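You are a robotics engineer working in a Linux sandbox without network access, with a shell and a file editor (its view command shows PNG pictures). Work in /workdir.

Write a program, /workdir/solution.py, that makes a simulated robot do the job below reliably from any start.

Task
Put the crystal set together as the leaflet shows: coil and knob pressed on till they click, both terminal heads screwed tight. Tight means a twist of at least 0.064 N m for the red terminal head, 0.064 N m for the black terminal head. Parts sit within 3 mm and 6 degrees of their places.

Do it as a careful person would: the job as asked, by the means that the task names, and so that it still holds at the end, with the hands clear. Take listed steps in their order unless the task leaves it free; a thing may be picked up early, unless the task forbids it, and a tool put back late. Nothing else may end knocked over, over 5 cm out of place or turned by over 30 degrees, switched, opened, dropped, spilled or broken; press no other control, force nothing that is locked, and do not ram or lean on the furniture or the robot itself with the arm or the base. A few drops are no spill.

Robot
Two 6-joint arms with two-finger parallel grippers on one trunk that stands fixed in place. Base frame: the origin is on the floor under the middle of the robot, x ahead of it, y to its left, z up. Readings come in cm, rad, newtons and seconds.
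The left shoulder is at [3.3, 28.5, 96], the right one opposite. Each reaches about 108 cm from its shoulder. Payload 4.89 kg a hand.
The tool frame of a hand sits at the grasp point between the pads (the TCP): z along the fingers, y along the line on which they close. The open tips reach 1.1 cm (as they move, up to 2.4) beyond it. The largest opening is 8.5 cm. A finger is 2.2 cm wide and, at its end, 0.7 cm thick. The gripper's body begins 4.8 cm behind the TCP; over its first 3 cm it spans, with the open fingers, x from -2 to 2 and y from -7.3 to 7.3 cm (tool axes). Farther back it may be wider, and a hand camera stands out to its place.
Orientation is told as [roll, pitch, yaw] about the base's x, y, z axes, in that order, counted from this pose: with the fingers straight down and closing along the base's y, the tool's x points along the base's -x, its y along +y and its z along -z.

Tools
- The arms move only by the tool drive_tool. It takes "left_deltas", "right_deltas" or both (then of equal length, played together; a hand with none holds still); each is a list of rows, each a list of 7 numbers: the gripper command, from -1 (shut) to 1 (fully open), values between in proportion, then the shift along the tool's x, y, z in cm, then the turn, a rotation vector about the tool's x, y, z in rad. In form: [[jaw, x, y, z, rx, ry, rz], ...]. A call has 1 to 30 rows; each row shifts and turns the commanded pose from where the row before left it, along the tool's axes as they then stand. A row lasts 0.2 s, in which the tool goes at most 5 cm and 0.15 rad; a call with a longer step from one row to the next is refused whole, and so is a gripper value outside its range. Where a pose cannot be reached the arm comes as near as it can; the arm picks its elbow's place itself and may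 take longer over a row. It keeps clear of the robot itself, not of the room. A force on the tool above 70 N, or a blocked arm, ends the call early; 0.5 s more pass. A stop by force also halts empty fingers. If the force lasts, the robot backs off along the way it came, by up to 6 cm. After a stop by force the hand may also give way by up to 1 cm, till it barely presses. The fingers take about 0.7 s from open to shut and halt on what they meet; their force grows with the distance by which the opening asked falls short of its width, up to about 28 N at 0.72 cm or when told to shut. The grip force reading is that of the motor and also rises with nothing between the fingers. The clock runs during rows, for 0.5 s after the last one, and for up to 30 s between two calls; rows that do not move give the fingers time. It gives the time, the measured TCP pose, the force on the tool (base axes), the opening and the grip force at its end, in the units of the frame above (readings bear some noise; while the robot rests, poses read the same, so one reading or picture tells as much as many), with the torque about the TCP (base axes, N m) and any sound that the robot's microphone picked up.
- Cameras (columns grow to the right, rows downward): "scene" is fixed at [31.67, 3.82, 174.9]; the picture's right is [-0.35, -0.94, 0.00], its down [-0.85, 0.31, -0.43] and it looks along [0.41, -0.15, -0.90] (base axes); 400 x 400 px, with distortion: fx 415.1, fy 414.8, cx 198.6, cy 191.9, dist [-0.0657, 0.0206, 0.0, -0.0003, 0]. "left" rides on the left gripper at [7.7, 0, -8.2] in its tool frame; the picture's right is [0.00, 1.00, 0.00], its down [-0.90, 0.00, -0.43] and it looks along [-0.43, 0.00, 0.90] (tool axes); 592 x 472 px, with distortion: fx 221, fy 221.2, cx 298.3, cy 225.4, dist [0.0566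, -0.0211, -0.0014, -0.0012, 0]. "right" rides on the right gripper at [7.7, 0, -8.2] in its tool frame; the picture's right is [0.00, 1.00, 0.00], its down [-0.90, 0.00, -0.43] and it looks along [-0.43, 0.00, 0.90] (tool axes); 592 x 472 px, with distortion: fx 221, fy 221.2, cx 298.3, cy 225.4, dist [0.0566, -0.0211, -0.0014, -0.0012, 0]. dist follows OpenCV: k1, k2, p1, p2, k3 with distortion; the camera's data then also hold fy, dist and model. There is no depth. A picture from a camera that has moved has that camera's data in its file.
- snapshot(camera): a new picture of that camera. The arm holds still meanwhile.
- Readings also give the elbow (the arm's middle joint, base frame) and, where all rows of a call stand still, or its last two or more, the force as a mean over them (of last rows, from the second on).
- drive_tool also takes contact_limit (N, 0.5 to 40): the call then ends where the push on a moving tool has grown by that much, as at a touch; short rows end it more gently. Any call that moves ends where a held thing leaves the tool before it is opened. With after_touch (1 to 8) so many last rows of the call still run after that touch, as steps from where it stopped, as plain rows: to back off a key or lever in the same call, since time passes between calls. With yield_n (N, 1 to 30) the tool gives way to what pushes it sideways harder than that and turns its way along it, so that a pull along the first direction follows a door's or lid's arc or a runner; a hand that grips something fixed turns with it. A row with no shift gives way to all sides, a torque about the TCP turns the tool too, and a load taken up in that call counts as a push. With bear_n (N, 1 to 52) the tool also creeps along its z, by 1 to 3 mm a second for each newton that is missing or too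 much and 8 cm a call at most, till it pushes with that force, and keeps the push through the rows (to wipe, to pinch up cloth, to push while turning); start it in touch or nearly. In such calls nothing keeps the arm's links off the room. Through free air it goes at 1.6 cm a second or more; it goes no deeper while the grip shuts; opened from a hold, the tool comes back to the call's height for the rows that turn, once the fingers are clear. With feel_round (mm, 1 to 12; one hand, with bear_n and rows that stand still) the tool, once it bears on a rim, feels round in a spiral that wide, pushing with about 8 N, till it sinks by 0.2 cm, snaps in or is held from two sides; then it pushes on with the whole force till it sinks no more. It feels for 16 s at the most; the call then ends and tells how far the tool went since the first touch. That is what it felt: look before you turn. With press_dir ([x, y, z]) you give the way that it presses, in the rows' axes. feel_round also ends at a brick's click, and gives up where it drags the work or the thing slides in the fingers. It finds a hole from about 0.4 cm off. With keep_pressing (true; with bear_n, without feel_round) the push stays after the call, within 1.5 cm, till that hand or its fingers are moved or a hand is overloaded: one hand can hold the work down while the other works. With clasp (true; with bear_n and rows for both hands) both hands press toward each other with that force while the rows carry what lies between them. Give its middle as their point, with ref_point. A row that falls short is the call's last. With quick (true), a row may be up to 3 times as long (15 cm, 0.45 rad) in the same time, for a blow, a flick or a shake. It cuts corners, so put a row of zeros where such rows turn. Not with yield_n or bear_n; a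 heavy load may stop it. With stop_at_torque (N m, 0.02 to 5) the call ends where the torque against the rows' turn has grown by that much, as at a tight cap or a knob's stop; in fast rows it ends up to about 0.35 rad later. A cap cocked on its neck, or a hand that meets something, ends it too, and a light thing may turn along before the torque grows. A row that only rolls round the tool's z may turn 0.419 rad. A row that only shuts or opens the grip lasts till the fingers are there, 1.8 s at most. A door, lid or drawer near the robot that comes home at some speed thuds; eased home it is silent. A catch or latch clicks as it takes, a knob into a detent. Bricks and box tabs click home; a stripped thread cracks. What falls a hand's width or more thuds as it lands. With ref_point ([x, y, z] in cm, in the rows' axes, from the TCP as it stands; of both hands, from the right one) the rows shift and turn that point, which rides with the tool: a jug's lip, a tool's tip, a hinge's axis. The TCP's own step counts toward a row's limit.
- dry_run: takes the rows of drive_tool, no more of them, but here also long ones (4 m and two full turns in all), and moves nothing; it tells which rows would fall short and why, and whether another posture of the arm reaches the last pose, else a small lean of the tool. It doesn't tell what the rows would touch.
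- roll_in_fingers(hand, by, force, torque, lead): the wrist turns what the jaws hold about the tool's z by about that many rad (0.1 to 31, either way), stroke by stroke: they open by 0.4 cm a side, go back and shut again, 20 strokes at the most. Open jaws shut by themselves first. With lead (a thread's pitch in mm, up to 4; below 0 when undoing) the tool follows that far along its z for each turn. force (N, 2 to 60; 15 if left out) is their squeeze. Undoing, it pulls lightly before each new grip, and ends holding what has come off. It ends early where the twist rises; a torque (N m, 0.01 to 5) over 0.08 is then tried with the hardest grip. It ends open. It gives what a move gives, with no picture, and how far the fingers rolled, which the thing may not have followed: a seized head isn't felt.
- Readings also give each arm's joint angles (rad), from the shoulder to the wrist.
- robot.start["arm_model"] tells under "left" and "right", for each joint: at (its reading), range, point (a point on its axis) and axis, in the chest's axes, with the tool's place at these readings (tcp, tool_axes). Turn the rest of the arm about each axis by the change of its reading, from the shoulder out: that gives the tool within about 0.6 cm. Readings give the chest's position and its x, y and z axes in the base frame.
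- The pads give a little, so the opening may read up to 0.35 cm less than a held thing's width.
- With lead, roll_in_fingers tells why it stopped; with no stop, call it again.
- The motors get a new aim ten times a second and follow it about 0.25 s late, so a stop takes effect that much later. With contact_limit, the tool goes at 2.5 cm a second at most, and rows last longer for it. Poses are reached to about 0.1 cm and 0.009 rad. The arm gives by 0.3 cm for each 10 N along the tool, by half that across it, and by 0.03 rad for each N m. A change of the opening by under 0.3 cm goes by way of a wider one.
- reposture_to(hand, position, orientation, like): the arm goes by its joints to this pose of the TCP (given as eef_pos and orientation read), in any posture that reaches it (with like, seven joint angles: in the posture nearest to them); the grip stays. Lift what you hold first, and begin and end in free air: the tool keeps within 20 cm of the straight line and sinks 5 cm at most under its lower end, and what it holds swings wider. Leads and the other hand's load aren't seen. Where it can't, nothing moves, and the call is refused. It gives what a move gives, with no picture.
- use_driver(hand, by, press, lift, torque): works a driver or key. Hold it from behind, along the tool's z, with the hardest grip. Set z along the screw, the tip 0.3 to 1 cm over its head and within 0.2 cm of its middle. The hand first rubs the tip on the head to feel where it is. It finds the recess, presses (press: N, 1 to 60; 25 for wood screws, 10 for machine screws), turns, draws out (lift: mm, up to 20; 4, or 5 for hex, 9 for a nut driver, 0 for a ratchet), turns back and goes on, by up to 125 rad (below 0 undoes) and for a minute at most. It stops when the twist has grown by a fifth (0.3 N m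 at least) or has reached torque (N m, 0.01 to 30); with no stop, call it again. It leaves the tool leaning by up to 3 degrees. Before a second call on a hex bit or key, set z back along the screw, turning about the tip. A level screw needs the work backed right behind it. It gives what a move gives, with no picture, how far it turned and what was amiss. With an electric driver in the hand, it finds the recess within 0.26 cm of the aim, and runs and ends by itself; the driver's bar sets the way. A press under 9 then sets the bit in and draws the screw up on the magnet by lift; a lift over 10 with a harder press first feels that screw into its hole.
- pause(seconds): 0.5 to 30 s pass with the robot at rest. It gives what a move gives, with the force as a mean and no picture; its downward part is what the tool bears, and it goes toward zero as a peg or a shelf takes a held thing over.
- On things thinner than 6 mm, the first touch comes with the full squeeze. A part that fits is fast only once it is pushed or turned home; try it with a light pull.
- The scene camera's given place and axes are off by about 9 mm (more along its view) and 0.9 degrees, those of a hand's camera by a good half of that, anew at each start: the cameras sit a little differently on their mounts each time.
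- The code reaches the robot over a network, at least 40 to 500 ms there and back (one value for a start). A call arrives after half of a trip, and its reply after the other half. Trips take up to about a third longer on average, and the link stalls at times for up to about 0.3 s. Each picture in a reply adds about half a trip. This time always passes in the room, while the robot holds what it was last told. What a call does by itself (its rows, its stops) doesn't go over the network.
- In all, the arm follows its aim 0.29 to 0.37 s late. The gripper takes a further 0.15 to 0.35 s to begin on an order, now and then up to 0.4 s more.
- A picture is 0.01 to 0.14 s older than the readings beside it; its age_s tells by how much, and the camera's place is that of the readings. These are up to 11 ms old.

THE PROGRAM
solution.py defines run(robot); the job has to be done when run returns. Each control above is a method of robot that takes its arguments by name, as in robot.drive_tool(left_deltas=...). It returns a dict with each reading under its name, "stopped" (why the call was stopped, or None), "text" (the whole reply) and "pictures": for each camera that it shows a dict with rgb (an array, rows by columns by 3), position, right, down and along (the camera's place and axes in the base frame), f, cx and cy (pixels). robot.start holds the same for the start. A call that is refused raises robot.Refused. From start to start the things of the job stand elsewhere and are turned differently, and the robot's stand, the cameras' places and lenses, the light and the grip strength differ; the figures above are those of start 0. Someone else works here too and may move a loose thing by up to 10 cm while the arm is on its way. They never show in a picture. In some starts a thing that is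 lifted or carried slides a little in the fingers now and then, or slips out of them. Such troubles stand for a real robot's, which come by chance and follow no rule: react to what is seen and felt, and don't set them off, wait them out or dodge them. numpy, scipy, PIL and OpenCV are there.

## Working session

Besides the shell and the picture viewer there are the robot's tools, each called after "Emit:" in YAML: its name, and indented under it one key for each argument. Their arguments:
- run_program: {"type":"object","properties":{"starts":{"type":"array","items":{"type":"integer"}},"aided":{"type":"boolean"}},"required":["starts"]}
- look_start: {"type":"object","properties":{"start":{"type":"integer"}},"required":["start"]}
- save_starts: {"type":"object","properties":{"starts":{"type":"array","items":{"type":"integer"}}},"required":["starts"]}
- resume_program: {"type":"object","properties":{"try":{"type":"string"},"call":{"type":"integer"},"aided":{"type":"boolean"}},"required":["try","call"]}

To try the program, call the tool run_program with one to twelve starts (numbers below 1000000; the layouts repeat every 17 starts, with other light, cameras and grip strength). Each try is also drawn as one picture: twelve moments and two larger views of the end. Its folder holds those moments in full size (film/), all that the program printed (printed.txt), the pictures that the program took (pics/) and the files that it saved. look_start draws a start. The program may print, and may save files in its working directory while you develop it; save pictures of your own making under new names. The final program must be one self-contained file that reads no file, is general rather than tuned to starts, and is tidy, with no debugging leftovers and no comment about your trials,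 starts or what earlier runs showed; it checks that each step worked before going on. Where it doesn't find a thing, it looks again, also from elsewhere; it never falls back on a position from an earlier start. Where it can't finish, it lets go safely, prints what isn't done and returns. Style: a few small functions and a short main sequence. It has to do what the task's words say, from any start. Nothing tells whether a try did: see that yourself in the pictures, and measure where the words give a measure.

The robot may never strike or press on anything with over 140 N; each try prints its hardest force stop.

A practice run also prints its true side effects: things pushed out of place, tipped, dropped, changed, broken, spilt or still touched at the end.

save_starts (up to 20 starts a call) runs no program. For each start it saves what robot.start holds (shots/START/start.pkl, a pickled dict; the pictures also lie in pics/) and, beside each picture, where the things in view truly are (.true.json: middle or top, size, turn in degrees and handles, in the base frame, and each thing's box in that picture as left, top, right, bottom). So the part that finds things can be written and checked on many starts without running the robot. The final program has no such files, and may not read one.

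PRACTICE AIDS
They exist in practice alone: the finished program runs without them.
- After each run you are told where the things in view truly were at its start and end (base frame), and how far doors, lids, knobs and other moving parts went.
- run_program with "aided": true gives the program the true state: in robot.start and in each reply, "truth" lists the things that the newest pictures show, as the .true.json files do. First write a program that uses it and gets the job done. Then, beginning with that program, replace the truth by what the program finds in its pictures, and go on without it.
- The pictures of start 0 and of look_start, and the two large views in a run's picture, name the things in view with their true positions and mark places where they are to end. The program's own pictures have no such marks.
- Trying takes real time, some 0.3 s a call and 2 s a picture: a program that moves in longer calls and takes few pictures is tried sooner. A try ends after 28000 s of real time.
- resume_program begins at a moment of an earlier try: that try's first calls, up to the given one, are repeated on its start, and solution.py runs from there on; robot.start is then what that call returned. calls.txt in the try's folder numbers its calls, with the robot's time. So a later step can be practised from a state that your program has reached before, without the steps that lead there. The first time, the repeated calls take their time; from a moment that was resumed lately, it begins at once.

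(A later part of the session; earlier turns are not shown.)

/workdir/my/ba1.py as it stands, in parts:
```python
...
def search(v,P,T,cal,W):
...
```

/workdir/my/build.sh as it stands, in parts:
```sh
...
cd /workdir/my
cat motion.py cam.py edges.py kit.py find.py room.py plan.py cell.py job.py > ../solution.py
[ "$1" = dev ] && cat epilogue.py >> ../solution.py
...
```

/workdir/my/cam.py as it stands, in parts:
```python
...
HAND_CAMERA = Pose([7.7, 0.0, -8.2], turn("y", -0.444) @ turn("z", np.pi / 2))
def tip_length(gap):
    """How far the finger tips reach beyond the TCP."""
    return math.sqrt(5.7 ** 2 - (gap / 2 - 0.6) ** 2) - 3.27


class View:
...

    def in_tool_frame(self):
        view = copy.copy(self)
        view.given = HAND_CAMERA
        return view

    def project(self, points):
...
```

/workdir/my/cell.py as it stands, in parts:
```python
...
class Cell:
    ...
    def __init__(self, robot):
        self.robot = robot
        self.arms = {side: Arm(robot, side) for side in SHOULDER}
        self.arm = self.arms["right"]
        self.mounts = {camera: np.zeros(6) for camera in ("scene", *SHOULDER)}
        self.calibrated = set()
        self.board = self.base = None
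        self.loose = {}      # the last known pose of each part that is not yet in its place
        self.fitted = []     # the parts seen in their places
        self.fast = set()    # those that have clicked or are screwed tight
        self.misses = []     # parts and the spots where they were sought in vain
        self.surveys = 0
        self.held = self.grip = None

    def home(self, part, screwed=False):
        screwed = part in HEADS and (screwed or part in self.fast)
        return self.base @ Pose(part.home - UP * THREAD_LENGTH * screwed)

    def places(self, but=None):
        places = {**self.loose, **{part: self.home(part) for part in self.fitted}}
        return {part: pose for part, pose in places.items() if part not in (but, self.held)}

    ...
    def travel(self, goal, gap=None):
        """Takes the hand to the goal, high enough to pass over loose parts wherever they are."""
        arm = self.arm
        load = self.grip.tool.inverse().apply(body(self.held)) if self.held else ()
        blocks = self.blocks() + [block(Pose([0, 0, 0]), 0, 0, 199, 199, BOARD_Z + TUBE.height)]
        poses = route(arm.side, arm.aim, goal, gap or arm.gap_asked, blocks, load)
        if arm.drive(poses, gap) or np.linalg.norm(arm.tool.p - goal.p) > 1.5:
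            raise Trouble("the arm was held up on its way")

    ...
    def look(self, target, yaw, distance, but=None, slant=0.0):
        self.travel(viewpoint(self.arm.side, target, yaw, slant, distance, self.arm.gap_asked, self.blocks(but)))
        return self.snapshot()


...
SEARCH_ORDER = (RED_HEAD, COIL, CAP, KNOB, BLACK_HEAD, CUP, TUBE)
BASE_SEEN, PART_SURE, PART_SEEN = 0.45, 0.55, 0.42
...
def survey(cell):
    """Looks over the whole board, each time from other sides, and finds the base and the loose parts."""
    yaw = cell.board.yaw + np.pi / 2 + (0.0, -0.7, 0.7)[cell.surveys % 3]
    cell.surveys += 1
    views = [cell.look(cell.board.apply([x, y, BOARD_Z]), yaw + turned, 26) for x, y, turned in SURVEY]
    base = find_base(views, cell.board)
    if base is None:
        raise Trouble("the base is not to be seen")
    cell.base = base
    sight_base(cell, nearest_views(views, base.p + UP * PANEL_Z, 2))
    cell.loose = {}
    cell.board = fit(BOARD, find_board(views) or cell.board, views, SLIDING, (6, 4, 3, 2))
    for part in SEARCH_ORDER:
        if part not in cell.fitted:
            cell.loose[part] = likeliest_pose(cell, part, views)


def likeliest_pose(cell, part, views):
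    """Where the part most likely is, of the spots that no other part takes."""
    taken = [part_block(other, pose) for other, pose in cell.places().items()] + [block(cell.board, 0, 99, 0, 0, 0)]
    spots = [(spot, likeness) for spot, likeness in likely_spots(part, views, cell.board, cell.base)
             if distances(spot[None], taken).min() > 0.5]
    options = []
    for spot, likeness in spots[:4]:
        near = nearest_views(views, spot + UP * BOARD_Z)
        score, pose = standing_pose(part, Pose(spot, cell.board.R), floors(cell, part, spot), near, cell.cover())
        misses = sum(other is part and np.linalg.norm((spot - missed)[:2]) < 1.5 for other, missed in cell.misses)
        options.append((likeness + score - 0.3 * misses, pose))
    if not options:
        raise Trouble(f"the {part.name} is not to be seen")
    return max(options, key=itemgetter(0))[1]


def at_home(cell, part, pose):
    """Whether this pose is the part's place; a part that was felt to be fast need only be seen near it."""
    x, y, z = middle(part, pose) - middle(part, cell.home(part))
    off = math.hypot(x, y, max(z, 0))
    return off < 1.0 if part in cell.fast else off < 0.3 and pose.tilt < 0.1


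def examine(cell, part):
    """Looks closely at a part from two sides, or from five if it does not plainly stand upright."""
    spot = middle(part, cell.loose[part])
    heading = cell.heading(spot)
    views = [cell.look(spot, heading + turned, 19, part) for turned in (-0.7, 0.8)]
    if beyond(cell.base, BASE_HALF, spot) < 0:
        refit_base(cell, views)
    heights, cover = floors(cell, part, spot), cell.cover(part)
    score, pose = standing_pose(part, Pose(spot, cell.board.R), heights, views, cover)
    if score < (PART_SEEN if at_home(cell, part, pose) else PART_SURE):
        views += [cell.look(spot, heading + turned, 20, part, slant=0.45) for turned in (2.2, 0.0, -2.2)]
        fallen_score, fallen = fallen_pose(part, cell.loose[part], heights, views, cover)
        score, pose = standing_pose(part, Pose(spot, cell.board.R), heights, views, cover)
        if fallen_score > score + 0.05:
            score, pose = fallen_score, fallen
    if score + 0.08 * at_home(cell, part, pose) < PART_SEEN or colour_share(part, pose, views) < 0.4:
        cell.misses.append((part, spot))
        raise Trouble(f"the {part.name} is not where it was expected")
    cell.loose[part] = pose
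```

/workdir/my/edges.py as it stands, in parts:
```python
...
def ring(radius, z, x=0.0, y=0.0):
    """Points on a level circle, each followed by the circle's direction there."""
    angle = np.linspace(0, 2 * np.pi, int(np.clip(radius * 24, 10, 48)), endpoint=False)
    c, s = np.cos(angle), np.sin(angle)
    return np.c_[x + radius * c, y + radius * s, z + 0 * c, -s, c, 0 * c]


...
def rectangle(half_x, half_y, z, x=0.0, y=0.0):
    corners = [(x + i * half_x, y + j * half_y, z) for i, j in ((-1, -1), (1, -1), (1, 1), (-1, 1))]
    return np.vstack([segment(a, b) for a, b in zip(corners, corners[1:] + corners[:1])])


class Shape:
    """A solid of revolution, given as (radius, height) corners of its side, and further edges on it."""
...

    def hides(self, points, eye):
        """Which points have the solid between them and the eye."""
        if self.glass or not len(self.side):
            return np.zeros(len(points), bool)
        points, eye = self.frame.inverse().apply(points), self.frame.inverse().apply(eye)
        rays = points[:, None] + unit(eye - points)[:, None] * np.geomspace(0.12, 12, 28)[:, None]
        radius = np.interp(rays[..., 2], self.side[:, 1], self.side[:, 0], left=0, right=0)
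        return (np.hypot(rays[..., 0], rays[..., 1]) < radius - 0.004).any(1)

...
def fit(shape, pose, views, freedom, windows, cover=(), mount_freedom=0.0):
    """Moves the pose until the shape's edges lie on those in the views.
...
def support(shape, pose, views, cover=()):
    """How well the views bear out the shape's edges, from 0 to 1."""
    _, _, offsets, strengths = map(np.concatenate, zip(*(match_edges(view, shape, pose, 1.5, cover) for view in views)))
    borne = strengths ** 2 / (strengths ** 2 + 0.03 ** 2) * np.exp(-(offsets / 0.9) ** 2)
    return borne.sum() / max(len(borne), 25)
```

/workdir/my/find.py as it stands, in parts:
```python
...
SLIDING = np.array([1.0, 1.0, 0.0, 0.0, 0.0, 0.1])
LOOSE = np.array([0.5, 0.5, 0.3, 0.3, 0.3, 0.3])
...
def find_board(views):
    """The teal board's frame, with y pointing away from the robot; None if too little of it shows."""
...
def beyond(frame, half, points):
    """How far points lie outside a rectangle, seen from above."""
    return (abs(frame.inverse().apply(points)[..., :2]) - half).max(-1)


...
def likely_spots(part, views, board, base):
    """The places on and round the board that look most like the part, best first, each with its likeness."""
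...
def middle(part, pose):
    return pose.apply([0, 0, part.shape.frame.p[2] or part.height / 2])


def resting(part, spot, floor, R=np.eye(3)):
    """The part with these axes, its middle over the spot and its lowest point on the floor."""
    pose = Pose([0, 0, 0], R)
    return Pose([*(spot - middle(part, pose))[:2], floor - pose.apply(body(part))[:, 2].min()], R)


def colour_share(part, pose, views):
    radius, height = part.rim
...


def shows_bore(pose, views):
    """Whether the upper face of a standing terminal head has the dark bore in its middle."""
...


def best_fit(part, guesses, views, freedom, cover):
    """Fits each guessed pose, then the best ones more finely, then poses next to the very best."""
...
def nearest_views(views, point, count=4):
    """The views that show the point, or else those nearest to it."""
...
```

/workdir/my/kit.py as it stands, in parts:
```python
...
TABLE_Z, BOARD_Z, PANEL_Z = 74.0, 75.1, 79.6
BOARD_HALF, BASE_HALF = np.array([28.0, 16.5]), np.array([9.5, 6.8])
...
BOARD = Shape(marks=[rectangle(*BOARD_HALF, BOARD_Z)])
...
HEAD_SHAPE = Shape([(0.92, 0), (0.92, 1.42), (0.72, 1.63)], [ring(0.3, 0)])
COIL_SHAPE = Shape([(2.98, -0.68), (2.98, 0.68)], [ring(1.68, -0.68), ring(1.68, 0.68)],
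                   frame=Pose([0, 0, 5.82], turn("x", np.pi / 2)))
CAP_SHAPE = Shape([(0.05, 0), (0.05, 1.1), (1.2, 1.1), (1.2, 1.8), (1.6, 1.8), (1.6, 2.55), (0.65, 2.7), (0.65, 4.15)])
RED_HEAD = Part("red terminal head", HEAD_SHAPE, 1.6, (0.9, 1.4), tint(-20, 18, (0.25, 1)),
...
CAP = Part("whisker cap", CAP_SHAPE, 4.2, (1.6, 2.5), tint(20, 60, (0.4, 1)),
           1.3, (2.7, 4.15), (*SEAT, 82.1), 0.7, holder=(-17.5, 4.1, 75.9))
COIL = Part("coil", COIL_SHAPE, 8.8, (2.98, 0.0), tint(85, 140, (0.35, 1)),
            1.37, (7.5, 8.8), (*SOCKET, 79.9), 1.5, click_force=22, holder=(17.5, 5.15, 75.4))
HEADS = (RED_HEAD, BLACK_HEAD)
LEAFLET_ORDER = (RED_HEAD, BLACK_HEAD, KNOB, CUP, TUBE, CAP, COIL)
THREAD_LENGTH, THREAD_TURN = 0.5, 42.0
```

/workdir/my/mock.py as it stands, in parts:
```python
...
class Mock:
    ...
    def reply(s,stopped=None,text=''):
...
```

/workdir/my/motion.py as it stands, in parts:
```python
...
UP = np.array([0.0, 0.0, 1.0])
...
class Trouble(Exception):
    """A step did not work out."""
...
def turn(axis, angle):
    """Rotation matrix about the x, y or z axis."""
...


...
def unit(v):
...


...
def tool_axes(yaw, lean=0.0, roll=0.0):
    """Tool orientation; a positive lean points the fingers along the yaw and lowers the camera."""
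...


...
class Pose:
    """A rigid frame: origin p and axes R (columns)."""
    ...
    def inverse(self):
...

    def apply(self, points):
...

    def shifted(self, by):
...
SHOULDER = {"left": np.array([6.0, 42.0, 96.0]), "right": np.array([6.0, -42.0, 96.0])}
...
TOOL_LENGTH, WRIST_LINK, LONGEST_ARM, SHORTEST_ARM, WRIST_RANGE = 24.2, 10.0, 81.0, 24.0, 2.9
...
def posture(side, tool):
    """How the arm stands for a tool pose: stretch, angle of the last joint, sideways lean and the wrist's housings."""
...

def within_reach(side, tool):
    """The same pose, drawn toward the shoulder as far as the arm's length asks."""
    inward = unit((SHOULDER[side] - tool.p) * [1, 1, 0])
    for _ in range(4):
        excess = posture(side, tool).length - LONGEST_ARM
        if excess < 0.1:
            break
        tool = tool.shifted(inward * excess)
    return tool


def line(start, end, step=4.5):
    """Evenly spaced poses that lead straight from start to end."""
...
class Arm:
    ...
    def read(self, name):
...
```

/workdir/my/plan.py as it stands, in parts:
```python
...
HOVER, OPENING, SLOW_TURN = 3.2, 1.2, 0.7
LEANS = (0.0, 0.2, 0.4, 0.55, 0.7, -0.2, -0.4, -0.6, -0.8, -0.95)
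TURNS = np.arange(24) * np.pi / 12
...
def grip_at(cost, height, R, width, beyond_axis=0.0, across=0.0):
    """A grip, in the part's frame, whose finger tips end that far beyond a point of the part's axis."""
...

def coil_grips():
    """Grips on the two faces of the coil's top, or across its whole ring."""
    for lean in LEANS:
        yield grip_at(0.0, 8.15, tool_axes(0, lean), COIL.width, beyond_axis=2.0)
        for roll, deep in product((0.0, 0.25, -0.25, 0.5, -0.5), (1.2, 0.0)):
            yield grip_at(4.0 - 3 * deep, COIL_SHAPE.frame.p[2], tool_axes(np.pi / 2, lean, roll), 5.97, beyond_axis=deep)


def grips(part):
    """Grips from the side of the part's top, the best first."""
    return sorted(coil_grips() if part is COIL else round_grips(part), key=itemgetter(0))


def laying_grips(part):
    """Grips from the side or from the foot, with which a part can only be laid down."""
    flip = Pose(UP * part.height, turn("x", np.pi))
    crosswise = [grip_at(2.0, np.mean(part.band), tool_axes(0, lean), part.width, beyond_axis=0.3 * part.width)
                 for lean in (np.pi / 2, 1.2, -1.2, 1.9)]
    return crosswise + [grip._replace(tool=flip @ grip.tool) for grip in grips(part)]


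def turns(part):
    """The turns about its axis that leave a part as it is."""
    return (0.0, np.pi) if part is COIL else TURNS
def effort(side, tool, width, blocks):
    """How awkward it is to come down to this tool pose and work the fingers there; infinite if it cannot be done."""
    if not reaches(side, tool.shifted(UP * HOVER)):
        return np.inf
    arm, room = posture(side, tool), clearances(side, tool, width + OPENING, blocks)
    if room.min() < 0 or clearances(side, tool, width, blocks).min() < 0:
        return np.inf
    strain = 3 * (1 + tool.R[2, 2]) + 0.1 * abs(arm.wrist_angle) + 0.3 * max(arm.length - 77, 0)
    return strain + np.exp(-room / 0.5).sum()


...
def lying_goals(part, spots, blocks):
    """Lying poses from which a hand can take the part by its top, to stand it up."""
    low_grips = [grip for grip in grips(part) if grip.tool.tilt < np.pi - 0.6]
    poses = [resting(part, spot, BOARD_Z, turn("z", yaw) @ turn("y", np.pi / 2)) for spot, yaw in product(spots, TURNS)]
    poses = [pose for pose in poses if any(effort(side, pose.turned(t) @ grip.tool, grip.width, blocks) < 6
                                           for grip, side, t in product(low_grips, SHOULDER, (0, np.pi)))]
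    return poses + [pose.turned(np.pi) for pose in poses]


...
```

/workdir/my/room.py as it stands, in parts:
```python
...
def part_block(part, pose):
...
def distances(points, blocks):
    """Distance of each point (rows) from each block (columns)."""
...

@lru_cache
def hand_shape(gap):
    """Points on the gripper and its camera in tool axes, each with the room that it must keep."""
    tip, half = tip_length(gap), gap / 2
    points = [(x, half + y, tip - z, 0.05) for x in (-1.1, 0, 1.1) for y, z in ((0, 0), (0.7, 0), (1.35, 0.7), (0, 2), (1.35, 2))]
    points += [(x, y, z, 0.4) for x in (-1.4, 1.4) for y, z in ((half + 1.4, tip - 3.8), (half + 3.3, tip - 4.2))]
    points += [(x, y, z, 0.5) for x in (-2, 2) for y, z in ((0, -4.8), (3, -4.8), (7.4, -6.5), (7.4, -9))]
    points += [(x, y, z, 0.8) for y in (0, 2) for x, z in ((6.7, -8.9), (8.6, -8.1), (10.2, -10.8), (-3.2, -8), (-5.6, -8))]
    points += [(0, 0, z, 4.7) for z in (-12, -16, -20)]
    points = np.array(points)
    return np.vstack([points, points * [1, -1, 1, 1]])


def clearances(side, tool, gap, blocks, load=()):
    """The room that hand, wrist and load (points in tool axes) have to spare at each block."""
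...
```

View /workdir/my/v.png

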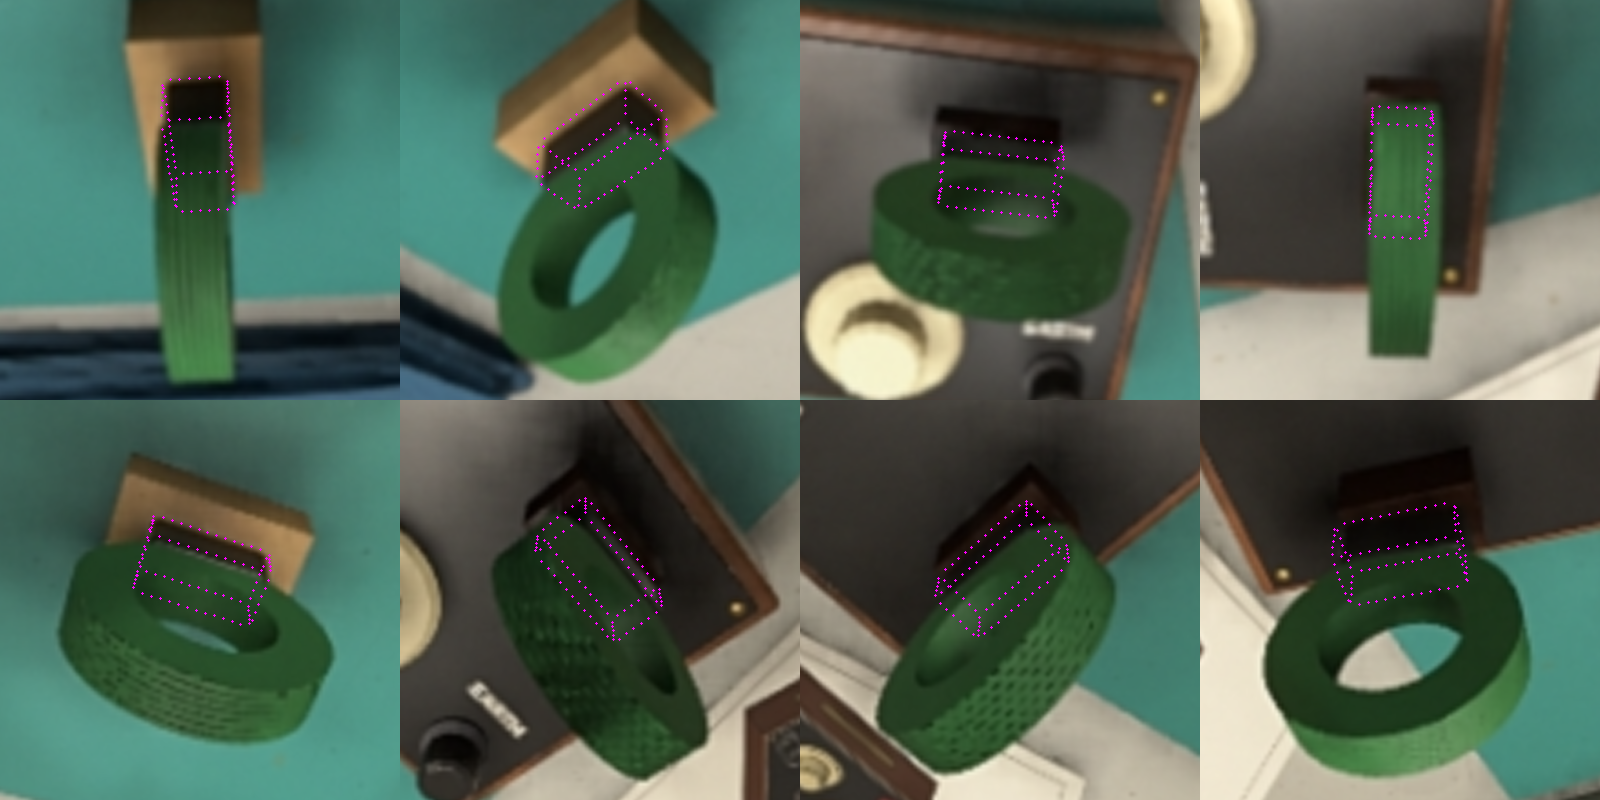

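```bash
cd /workdir/my; cat > ed.py <<'EOF'
def sub(f,a,b):
    f='/workdir/my/'+f; s=open(f).read(); assert s.count(a)==1,(f,a,s.count(a)); open(f,'w').write(s.replace(a,b))
def func(f,name,new):
    """replace top-level def name(...) by new text"""
    import re
    f='/workdir/my/'+f; s=open(f).read()
    m=re.search(r'^(@lru_cache\n)?def '+name+r'\(.*?(?=\n\n\n|\n*\Z)',s,re.S|re.M); assert m,name
    s=s[:m.start()]+new.strip('\n')+s[m.end():] if new else s[:m.start()]+s[m.end():].lstrip('\n')
    open(f,'w').write(s)
EOF
python3 - <<'EOF'
exec(open('/workdir/my/ed.py').read())
# motion
func('motion.py','within_reach','''
def within_reach(side, tool):
    """The same pose, drawn toward the shoulder or away from it as far as the arm's length asks."""
    inward = unit((SHOULDER[side] - tool.p) * [1, 1, 0])
    for _ in range(4):
        length = posture(side, tool).length
        excess = length - np.clip(length, SHORTEST_ARM, LONGEST_ARM)
        if abs(excess) < 0.1:
            break
        tool = tool.shifted(inward * excess)
    return tool
''')
# cam
sub('cam.py','''    def in_tool_frame(self):
        view = copy.copy(self)
        view.given = HAND_CAMERA
        return view
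''','''    def within(self, frame):
        """The same view, for points that are told in another frame."""
        view = copy.copy(self)
        view.given = frame.inverse() @ self.given
        return view
''')
# edges
sub('edges.py','''    def hides(self, points, eye):''','''    def placed(self, pose):
        shape = copy.copy(self)
        shape.frame = pose @ self.frame
        return shape

    def hides(self, points, eye):''')
# kit
sub('kit.py','''COIL_SHAPE = Shape([(2.98, -0.68), (2.98, 0.68)], [ring(1.68, -0.68), ring(1.68, 0.68)],
                   frame=Pose([0, 0, 5.82], turn("x", np.pi / 2)))
''','''PLUG_EDGES = [rectangle(1.55, 0.67, z, y=-3.6)[::2] for z in (-0.74, 0.74)]
COIL_SHAPE = Shape([(2.98, -0.68), (2.98, 0.68)], [ring(1.68, -0.68), ring(1.68, 0.68), *PLUG_EDGES],
                   frame=Pose([0, 0, 5.82], turn("x", np.pi / 2)))
''')
# room
func('room.py','hand_shape','''
@lru_cache
def hand_shape(gap):
    """Points on the gripper and its camera in tool axes, each with the room that it must keep."""
    tip, half = tip_length(gap), gap / 2
    finger = [(half + y, tip - z) for y, z in ((0, 0), (0.7, 0), (1.35, 0.7), (0, 2), (1.35, 2))]
    links = [(half + 1.4, tip - 3.8), *np.linspace((half + 3.3, tip - 4.2), (7.4, -6.5), 4)]
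    palm = [(0, -4.8), (1.5, -4.8), (3, -4.8), (4.5, -4.8), (7.4, -7.8), (7.4, -9)]
    points = [(x * width, y, z, room) for x in (-1, 0, 1)
              for outline, width, room in ((finger, 1.1, 0.05), (links, 1.6, 0.5), (palm, 2.0, 0.6)) for y, z in outline]
    points += [(x, y, z, 0.8) for y in (0, 2) for x, z in ((6.7, -8.9), (8.6, -8.1), (10.2, -10.8), (-3.2, -8), (-5.6, -8))]
    points += [(0, 0, z, 4.7) for z in (-12, -16, -20)]
    return np.unique(np.vstack([points, np.multiply(points, [1, -1, 1, 1])]), axis=0)
''')
func('room.py','viewpoint','''
def hidden(target, tool, blocks):
    """Whether something stands between the hand's camera and the target."""
    sight = target + np.arange(3.0, 14)[:, None] * unit(tool.apply(HAND_CAMERA.p) - target)
    return distances(sight, blocks).min() < 1.2


def viewpoint(side, target, yaw, slant, distance, gap, blocks):
    """A tool pose from which the hand's camera sees the target, from near that yaw, lean and distance."""
    options = []
    for turned, lean in product(np.arange(-3, 3.1, 0.3), np.arange(-0.45, 0.65, 0.15)):
        R = tool_axes(yaw + turned, lean)
        wanted = Pose(target - R @ (HAND_CAMERA.p + distance * unit(np.array([-0.3, 0, 1]))), R)
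        tool = within_reach(side, wanted)
        if abs(posture(side, tool).wrist_angle) < WRIST_RANGE and clearances(side, tool, gap, blocks).min() > 1.5:
            cost = abs(turned) + 1.5 * abs(lean - slant) + 0.2 * np.linalg.norm(tool.p - wanted.p)
            options.append((cost + 1.5 * hidden(target, tool, blocks), tool))
    if not options:
        raise Trouble("there is no room to look")
    return min(options, key=itemgetter(0))[1]
''')
# plan
func('plan.py','coil_grips','''
def coil_grips():
    """Grips on the two faces of the coil's top or across its ring; one that lies flat is taken with the pads' corners."""
    centre = COIL_SHAPE.frame.p[2]
    for lean in LEANS:
        yield grip_at(0.0, 8.15, tool_axes(0, lean), COIL.width, beyond_axis=2.0)
        for roll, deep in product((0.0, 0.25, -0.25, 0.5, -0.5), (1.2, 0.0)):
            yield grip_at(4.0 - 3 * deep, centre, tool_axes(np.pi / 2, lean, roll), RING_WIDTH, beyond_axis=deep)
        corner = (0.45 * math.cos(lean) - 1.1) * np.sign(lean)
        yield grip_at(6.0, centre, tool_axes(np.pi / 2, lean), RING_WIDTH, 0.45 * abs(math.sin(lean)), corner)
''')
func('plan.py','laying_grips','''
def laying_grips(part):
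    """Grips from the side or from the foot, with which a part can only be laid down."""
    if part is COIL:
        return [grip_at(2.0, COIL_SHAPE.frame.p[2], tool_axes(np.pi / 2, np.pi / 2), RING_WIDTH, beyond_axis=0.45)]
    flip = Pose(UP * part.height, turn("x", np.pi))
    crosswise = [grip_at(2.0, np.mean(part.band), tool_axes(0, lean), part.width, beyond_axis=0.3 * part.width)
                 for lean in (np.pi / 2, 1.2, -1.2, 1.9)]
    return crosswise + [grip._replace(tool=flip @ grip.tool) for grip in grips(part)]
''')
sub('plan.py','''    poses = [resting(part, spot, BOARD_Z, turn("z", yaw) @ turn("y", np.pi / 2)) for spot, yaw in product(spots, TURNS)]
''','''    flat = turn("x" if part is COIL else "y", np.pi / 2)
    poses = [resting(part, spot, BOARD_Z, turn("z", yaw) @ flat) for spot, yaw in product(spots, TURNS)]
''')
sub('plan.py','''    return strain + np.exp(-room / 0.5).sum()
''','''    return strain + np.exp(-room / 0.5).sum() + 1.5 * hidden(tool.apply(2 * UP), tool.shifted(UP * HOVER), blocks)
''')
sub('kit.py','THREAD_LENGTH, THREAD_TURN = 0.5, 42.0','THREAD_LENGTH, THREAD_TURN, RING_WIDTH = 0.5, 42.0, 5.97')
# find
func('find.py','standing_pose','''
def standing_pose(part, footings, views, cover):
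    """Score and pose of the part if it stands upright, or upside down, near one of these frames."""
    score, pose = best_fit(part, footings, views, SLIDING, cover)
    if part in HEADS and shows_bore(pose, views):
        return best_fit(part, [resting(part, pose.p, pose.p[2], turn("x", np.pi))], views, SLIDING, cover)
    return score, pose
''')
func('find.py','fallen_pose','''
def fallen_pose(part, spot, floors, views, cover, last=()):
    """Score and pose of the part if it leans or lies near the spot, or near the last pose known."""
    yaws = np.arange(0, 2 * np.pi, np.pi / (12 if part is COIL else 6))
    guesses = [pose for pose in last if abs(pose.tilt - np.pi / 2) < 0.01] or [
        resting(part, spot, floor, turn("z", yaw) @ turn("x", tilt))
        for floor, tilt, yaw in product(floors, (0.3, 0.75, 1.2, np.pi / 2), yaws)]
    score, pose = best_fit(part, guesses, views, LOOSE, cover)
    if part is COIL:
        return score, pose
    level = turn("z", math.atan2(pose.R[0, 2], -pose.R[1, 2]))
    if abs(pose.tilt - np.pi / 2) > 0.2 or part is CAP:
        return score, Pose(pose.p, level @ turn("x", pose.tilt))
    lying = [resting(part, middle(part, pose), floor, level @ turn("x", np.pi / 2)) for floor in floors]
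    return score, min(lying, key=lambda one: abs(one.p[2] - pose.p[2]))
''')
# cell
sub('cell.py','''        self.held = self.grip = None
''','''        self.held = self.grip = None
        self.sitting = None  # the held part's pose in tool axes, as the camera showed it
''')
sub('cell.py','''            raise Trouble("the arm was held up on its way")''','''            raise Trouble(f"the arm stopped on its way ({arm.reply['stopped']})")''')
func('cell.py','floors','''
def floors(cell, spot):
    """The heights on which a thing may rest near this spot."""
    on_base, on_board = beyond(cell.base, BASE_HALF, spot), beyond(cell.board, BOARD_HALF, spot)
    levels = ((PANEL_Z, on_base < 0.5), (BOARD_Z, on_base > -0.5 and on_board < 1), (TABLE_Z, on_board > -1))
    return [height for height, possible in levels if possible]


def footings(cell, part, spot):
    """The frames near this spot in which the part may stand: its place, its holder and the floors."""
    seats = [cell.home(part), cell.home(part, screwed=True)] + ([cell.board @ Pose(part.holder)] if part.holder else [])
    return [seat for seat in seats if np.linalg.norm((seat.p - spot)[:2]) < 3] + [
        Pose([*spot[:2], floor], cell.board.R) for floor in floors(cell, spot)]
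''')
sub('cell.py','''    cell.loose = {}
    cell.board = fit(BOARD, find_board(views) or cell.board, views, SLIDING, (6, 4, 3, 2))
    for part in SEARCH_ORDER:
        if part not in cell.fitted:
''','''    cell.board = fit(BOARD, find_board(views) or cell.board, views, SLIDING, (6, 4, 3, 2))
    cell.loose = {part: pose for part, pose in cell.loose.items() if still_there(cell, part, pose, views)}
    for part in SEARCH_ORDER:
        if part not in cell.places():
''')
func('cell.py','likeliest_pose','''
def still_there(cell, part, pose, views):
    views, cover = nearest_views(views, pose.p), cell.cover(part)
    pose = fit(part.shape, pose, views, SLIDING / 3, (3, 2, 1.5), cover)
    return support(part.shape, pose, views, cover) > PART_SEEN and colour_share(part, pose, views) > 0.4


def likeliest_pose(cell, part, views):
    """Where the part most likely is, of the spots that no other part takes; fallen, if it plainly stands on none."""
    taken = [part_block(other, pose) for other, pose in cell.places().items()]
    spots = []
    for spot, likeness in likely_spots(part, views, cell.board, cell.base):
        misses = sum(other is part and np.linalg.norm((spot - missed)[:2]) < 1.5 for other, missed in cell.misses)
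        if not taken or distances(spot[None], taken).min() > 0.5:
            spots.append((likeness - 0.3 * misses, spot, nearest_views(views, spot + UP * BOARD_Z)))
    spots, cover = sorted(spots, key=itemgetter(0), reverse=True)[:5], cell.cover()
    if not spots:
        raise Trouble(f"the {part.name} is not to be seen")
    options = [(likeness, *standing_pose(part, footings(cell, part, spot), near, cover)) for likeness, spot, near in spots]
    if max(score for _, score, _ in options) < PART_SEEN:
        options += [(likeness, *fallen_pose(part, spot, floors(cell, spot), near, cover)) for likeness, spot, near in spots]
    return max(options, key=lambda option: option[0] + 2 * option[1])[2]
''')
func('cell.py','at_home','''
def at_home(cell, part, pose):
    """Whether this pose is the part's place. Parts whose fit is heard or felt need only be seen near it."""
    x, y, z = middle(part, pose) - middle(part, cell.home(part))
    off = math.hypot(x, y, max(z, 0))
    return off < 0.9 and pose.tilt < 0.2 if part in cell.fast or part.click_force else off < 0.3 and pose.tilt < 0.1
''')
sub('cell.py','''    heights, cover = floors(cell, part, spot), cell.cover(part)
    score, pose = standing_pose(part, Pose(spot, cell.board.R), heights, views, cover)
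''','''    frames, cover = footings(cell, part, spot), cell.cover(part)
    score, pose = standing_pose(part, frames, views, cover)
''')
sub('cell.py','''        fallen_score, fallen = fallen_pose(part, cell.loose[part], heights, views, cover)
        score, pose = standing_pose(part, Pose(spot, cell.board.R), heights, views, cover)
''','''        fallen_score, fallen = fallen_pose(part, spot, floors(cell, spot), views, cover, [cell.loose[part]] * cell.laid)
        score, pose = standing_pose(part, frames, views, cover)
''')
sub('cell.py',', views, cover, [cell.loose[part]] * cell.laid)',', views, cover, [cell.loose[part]])')
EOF
grep -n "last" find.py
```

```text
147:def fallen_pose(part, spot, floors, views, cover, last=()):
148:    """Score and pose of the part if it leans or lies near the spot, or near the last pose known."""
150:    guesses = [pose for pose in last if abs(pose.tilt - np.pi / 2) < 0.01] or [
```

```bash
cd /workdir/my && wc -l *.py && cat build.sh && cat job.py
```

```text
    15 ba0.py
    57 ba1.py
    94 cam.py
   211 cell.py
    29 data.py
    15 dev.py
    18 e1.py
    26 e2.py
    32 e3.py
    39 e4.py
    17 e5.py
    94 e6.py
    69 e7.py
    42 e8.py
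     9 ed.py
   122 edges.py
    87 epilogue.py
   165 find.py
   240 job.py
    53 kit.py
    51 lib0.py
    24 m1.py
    46 mock.py
    16 mont.py
   208 motion.py
   125 plan.py
    32 reach.py
    19 rec.py
    96 room.py
    25 t2.py
     8 t3.py
    10 t4.py
     9 t5.py
    15 t6.py
    15 t7.py
    12 t8.py
    25 t_plan.py
    11 t_survey.py
     7 truth.py
    23 vis0.py
  2211 total
#!/bin/sh
cd /workdir/my
cat motion.py cam.py edges.py kit.py find.py room.py plan.py cell.py job.py > ../solution.py
[ "$1" = dev ] && cat epilogue.py >> ../solution.py
python3 -m py_compile ../solution.py; rm -rf ../__pycache__; wc -l ../solution.py


# ---------------------------------------------------------------- handling parts

IN_HAND = np.array([0.4, 0.02, 0.4, 0.01, 0.15, 0.01])


def plan(cell, part):
    """The move that takes the part home, or else one that stands it on a free spot, or else one that lays it there."""
    source, blocks = cell.loose[part], cell.blocks(part)
    spots = free_spots(part, source.p, cell.board, blocks)
    homes = [cell.home(part).turned(t) for t in turns(part)] if source.tilt < 0.08 or part.holder else []
    move = best_move(part, source, homes, grips(part), cell.hands, blocks)
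    if not move and not part.holder:
        move = best_move(part, source, standing_goals(part, spots), grips(part), cell.hands, blocks)
    if not move and source.tilt > 1 and part is not COIL:
        move = best_move(part, source, lying_goals(part, spots, blocks), laying_grips(part), cell.hands, blocks)
    if not move:
        raise Trouble(f"no hand can take the {part.name}")
    return move


def check_held(cell, part, width):
    if abs(cell.arm.gap - width) > 0.3:
        cell.held = None
        raise Trouble(f"the {part.name} is not in the hand")


def pick(cell, part, move):
    arm, grip, pose = cell.arm, move.grip, cell.loose[part]
    cell.travel((pose.turned(move.turned) @ grip.tool).shifted(UP * HOVER), grip.width + OPENING)
    views, cover = [cell.snapshot()], cell.cover(part)
    pose = fit(part.shape, pose, views, SLIDING * [0.15, 0.15, 0, 0, 0, 0], (4, 3, 2, 1.5), cover)
    if colour_share(part, pose, views) < 0.3 or support(part.shape, pose, views, cover) < 0.3:
        raise Trouble(f"the {part.name} has been moved")
    tool = pose.turned(move.turned) @ grip.tool
    if arm.go(tool.shifted(UP * 1.0), step=1.0, contact_limit=8) or arm.go(tool, step=0.5, still=1, contact_limit=8):
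        raise Trouble(f"something is in the way of the {part.name}")
    landed = tool.step_to(arm.tool) * [1, 0, 1, 0, 0, 0]
    arm.set_gap(0)
    cell.held, cell.grip, cell.loose[part] = part, grip._replace(tool=grip.tool.stepped(landed)), pose
    check_held(cell, part, grip.width)
    arm.rise(HOVER)


def notice_slide(cell, view):
    """Corrects the grip if the view shows that the part has slid in the fingers."""
    part, expected, views = cell.held, cell.grip.tool.inverse(), [view.in_tool_frame()]
    guesses = [expected.shifted(shift @ turn("x", np.pi / 2)) for shift in around(0.5)]
    score, seen = best_fit(part, guesses, views, IN_HAND, ())
    slide = np.linalg.norm(seen.apply(body(part)) - expected.apply(body(part)), axis=1).mean()
    unmoved = fit(part.shape, expected, views, IN_HAND / 4, (2, 1.5))
    if slide > 0.25 and score > support(part.shape, unmoved, views) + 0.05:
        cell.grip = cell.grip._replace(tool=seen.inverse())


def carry(cell, goal):
    """Brings the held part over its goal and looks how it sits in the fingers. Returns that view."""
    cell.travel((goal @ cell.grip.tool).shifted(UP * HOVER))
    check_held(cell, cell.held, cell.grip.width)
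    view = cell.snapshot()
    notice_slide(cell, view)
    return view


def lower(cell, goal, depth=0.0):
    """Lowers the held part; if it stops on the rim of a hole, it feels round. Returns how far it is left too high."""
    arm, tool = cell.arm, goal @ cell.grip.tool
    above = tool.shifted(UP * (depth + 0.4))
    if not arm.go(above, step=1.0, still=1, contact_limit=8):
        arm.go(above, still=1)
        arm.go(tool, step=0.15, still=1, touching=True, contact_limit=6)
    if depth and arm.tool.p[2] - tool.p[2] > 0.1:
        arm.press(5)
    if depth and arm.tool.p[2] - tool.p[2] > depth - 0.35:
        arm.press(8, rows=2, feel_round=3)
    return arm.tool.p[2] - tool.p[2]


def release(cell, pose):
    part = cell.held
    cell.arm.set_gap(cell.grip.width + OPENING)
    cell.held, cell.loose[part] = None, pose
    cell.arm.rise(HOVER)


def set_down(cell, goal):
    carry(cell, goal)
    lower(cell, goal, cell.held.depth if cell.held.holder and goal.tilt < 0.1 else 0.0)
    release(cell, goal)


def insert(cell, goal):
    """Puts the held part into its place on the base and presses it on if it has to click."""
    arm, part = cell.arm, cell.held
    on_base = cell.base.inverse() @ goal
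    refit_base(cell, [carry(cell, goal)])
    goal, arm.clicks = cell.base @ on_base, 0
    if lower(cell, goal, part.depth) > part.depth - 0.3 and not arm.clicks:
        raise Trouble(f"the {part.name} does not find its seat")
    check_held(cell, part, cell.grip.width)
    if part.click_force:
        press_home(cell, part)
    release(cell, goal)


def press_home(cell, part):
    for force in part.click_force * np.array([1.0, 1.3]):
        cell.arm.press(force, rows=10)
        if cell.arm.clicks:
            cell.fast.add(part)
            break
    cell.arm.press(2)


def let_go(cell):
    """Frees the hand after trouble: a part that it still holds is set down, in its holder if it has one."""
    arm, part = cell.arm, cell.held
    if not part or abs(arm.gap - cell.grip.width) > 0.3:
        cell.held = None
        arm.set_gap(max(arm.gap_asked, min(arm.gap + OPENING, FULL_GAP)))
        return arm.rise(HOVER)
    arm.rise(HOVER)
    blocks = cell.blocks()
    spots = free_spots(part, arm.tool.p, cell.board, blocks)
    if part.holder:
        goals = [cell.loose[part].turned(t) for t in turns(part)]
    else:
        goals = standing_goals(part, spots) if cell.grip.tool.tilt > 2.1 else lying_goals(part, spots, blocks)
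    set_down(cell, best_goal(arm.side, cell.grip, goals, blocks)[1])


# ---------------------------------------------------------------- the terminal heads

TIGHT = 0.11    # N m; the 0.064 asked for, with a margin for the noise of the readings


def angles_between(start, end, step):
    return np.linspace(start, end, math.ceil(abs(end - start) / step) + 1)


def stroke(cell, head, hold, start, end, step):
    """Turns the head with a light grip, as far as it runs freely. Returns whether the twist rose."""
    cell.arm.set_gap(head.width - 0.32)
    check_held(cell, head, head.width)
    return cell.arm.drive([hold(a) for a in angles_between(start, end, step)], touching=True, stop_at_torque=0.07)


def tighten(cell, head, hold, start):
    """Turns the head in small steps with a firm grip. Returns whether the twist measured has become enough."""
    arm, twists = cell.arm, [0.0]
    arm.set_gap(head.width - 0.7)
    for angle in angles_between(start, start - SLOW_TURN, 0.05)[1:]:
        arm.drive([hold(angle)], touching=True)
        twists.append(arm.twist(cell.home(head).p))
        if np.mean(twists[-2:]) > TIGHT:
            return True
    return False


def screw_tight(cell, head):
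    """Runs the head down its post stroke by stroke, then tightens it."""
    side, grip, low, high = best_strokes(head, Pose(cell.home(head, screwed=True).p), cell.hands, cell.blocks(head))
    use_hand(cell, side)
    arm, angle, step = cell.arm, (low + high) / 2, 0.39 if grip.tool.R[2, 2] < -0.999 else 0.14

    def hold(at):
        return Pose(cell.home(head, screwed=True).p).turned(at) @ grip.tool

    cell.travel(within_reach(side, hold(angle).shifted(UP * HOVER)), grip.width + OPENING)
    refit_base(cell, [cell.snapshot()])
    if arm.go(hold(angle), step=1.0, contact_limit=8):
        raise Trouble(f"something is in the way of the {head.name}")
    free_strokes, resists = math.ceil(THREAD_TURN / (high - low)), False
    for count in range(1, free_strokes + 8):
        arm.drive([hold(a) for a in angles_between(angle, high, step)])
        arm.go(hold(high))
        if resists and tighten(cell, head, hold, high):
            cell.fast.add(head)
            arm.set_gap(grip.width + OPENING)
            return arm.rise(HOVER)
        resists = stroke(cell, head, hold, high - SLOW_TURN * resists, low, step) or count >= free_strokes
        angle = (low + high) / 2 + wrap((arm.tool @ grip.tool.inverse()).yaw - (low + high) / 2)
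        arm.set_gap(grip.width + OPENING)
    raise Trouble(f"the {head.name} does not get tight")


# ---------------------------------------------------------------- the job

def advance(cell, part):
    """Looks at a part and takes the next step for it. Returns whether it is seen to be done."""
    if part not in cell.loose:
        survey(cell)
    use_hand(cell, plan(cell, part).side)
    examine(cell, part)
    placed = at_home(cell, part, cell.loose[part])
    if placed and part in HEADS and part not in cell.fast:
        screw_tight(cell, part)
    elif placed and (part in cell.fast or not part.click_force):
        return True
    else:
        move = plan(cell, part)
        use_hand(cell, move.side)
        pick(cell, part, move)
        (insert if np.isclose(move.goal.p[2], part.home[2]) else set_down)(cell, move.goal)
    return False


def put_on(cell, part):
    troubled = False
    for _ in range(12):
        try:
            if troubled:
                let_go(cell)
                cell.loose.pop(part, None)
                troubled = False
            if advance(cell, part):
                cell.fitted.append(part)
                del cell.loose[part]
                return
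        except Trouble as trouble:
            print(f"Trying again: {trouble}.")
            troubled = True
    raise Trouble(f"the {part.name} could not be put on")


def run(robot):
    cell = Cell(robot)
    try:
        get_bearings(cell)
        for part in LEAFLET_ORDER:
            put_on(cell, part)
        sight_base(cell)
        print("The crystal set is put together.")
    except (Trouble, robot.Refused) as trouble:
        print(f"Stopped: {trouble}. Not done:", ", ".join(part.name for part in LEAFLET_ORDER if part not in cell.fitted))
        with suppress(Trouble, robot.Refused):
            let_go(cell)
    with suppress(Trouble, robot.Refused):
        cell.park()
```

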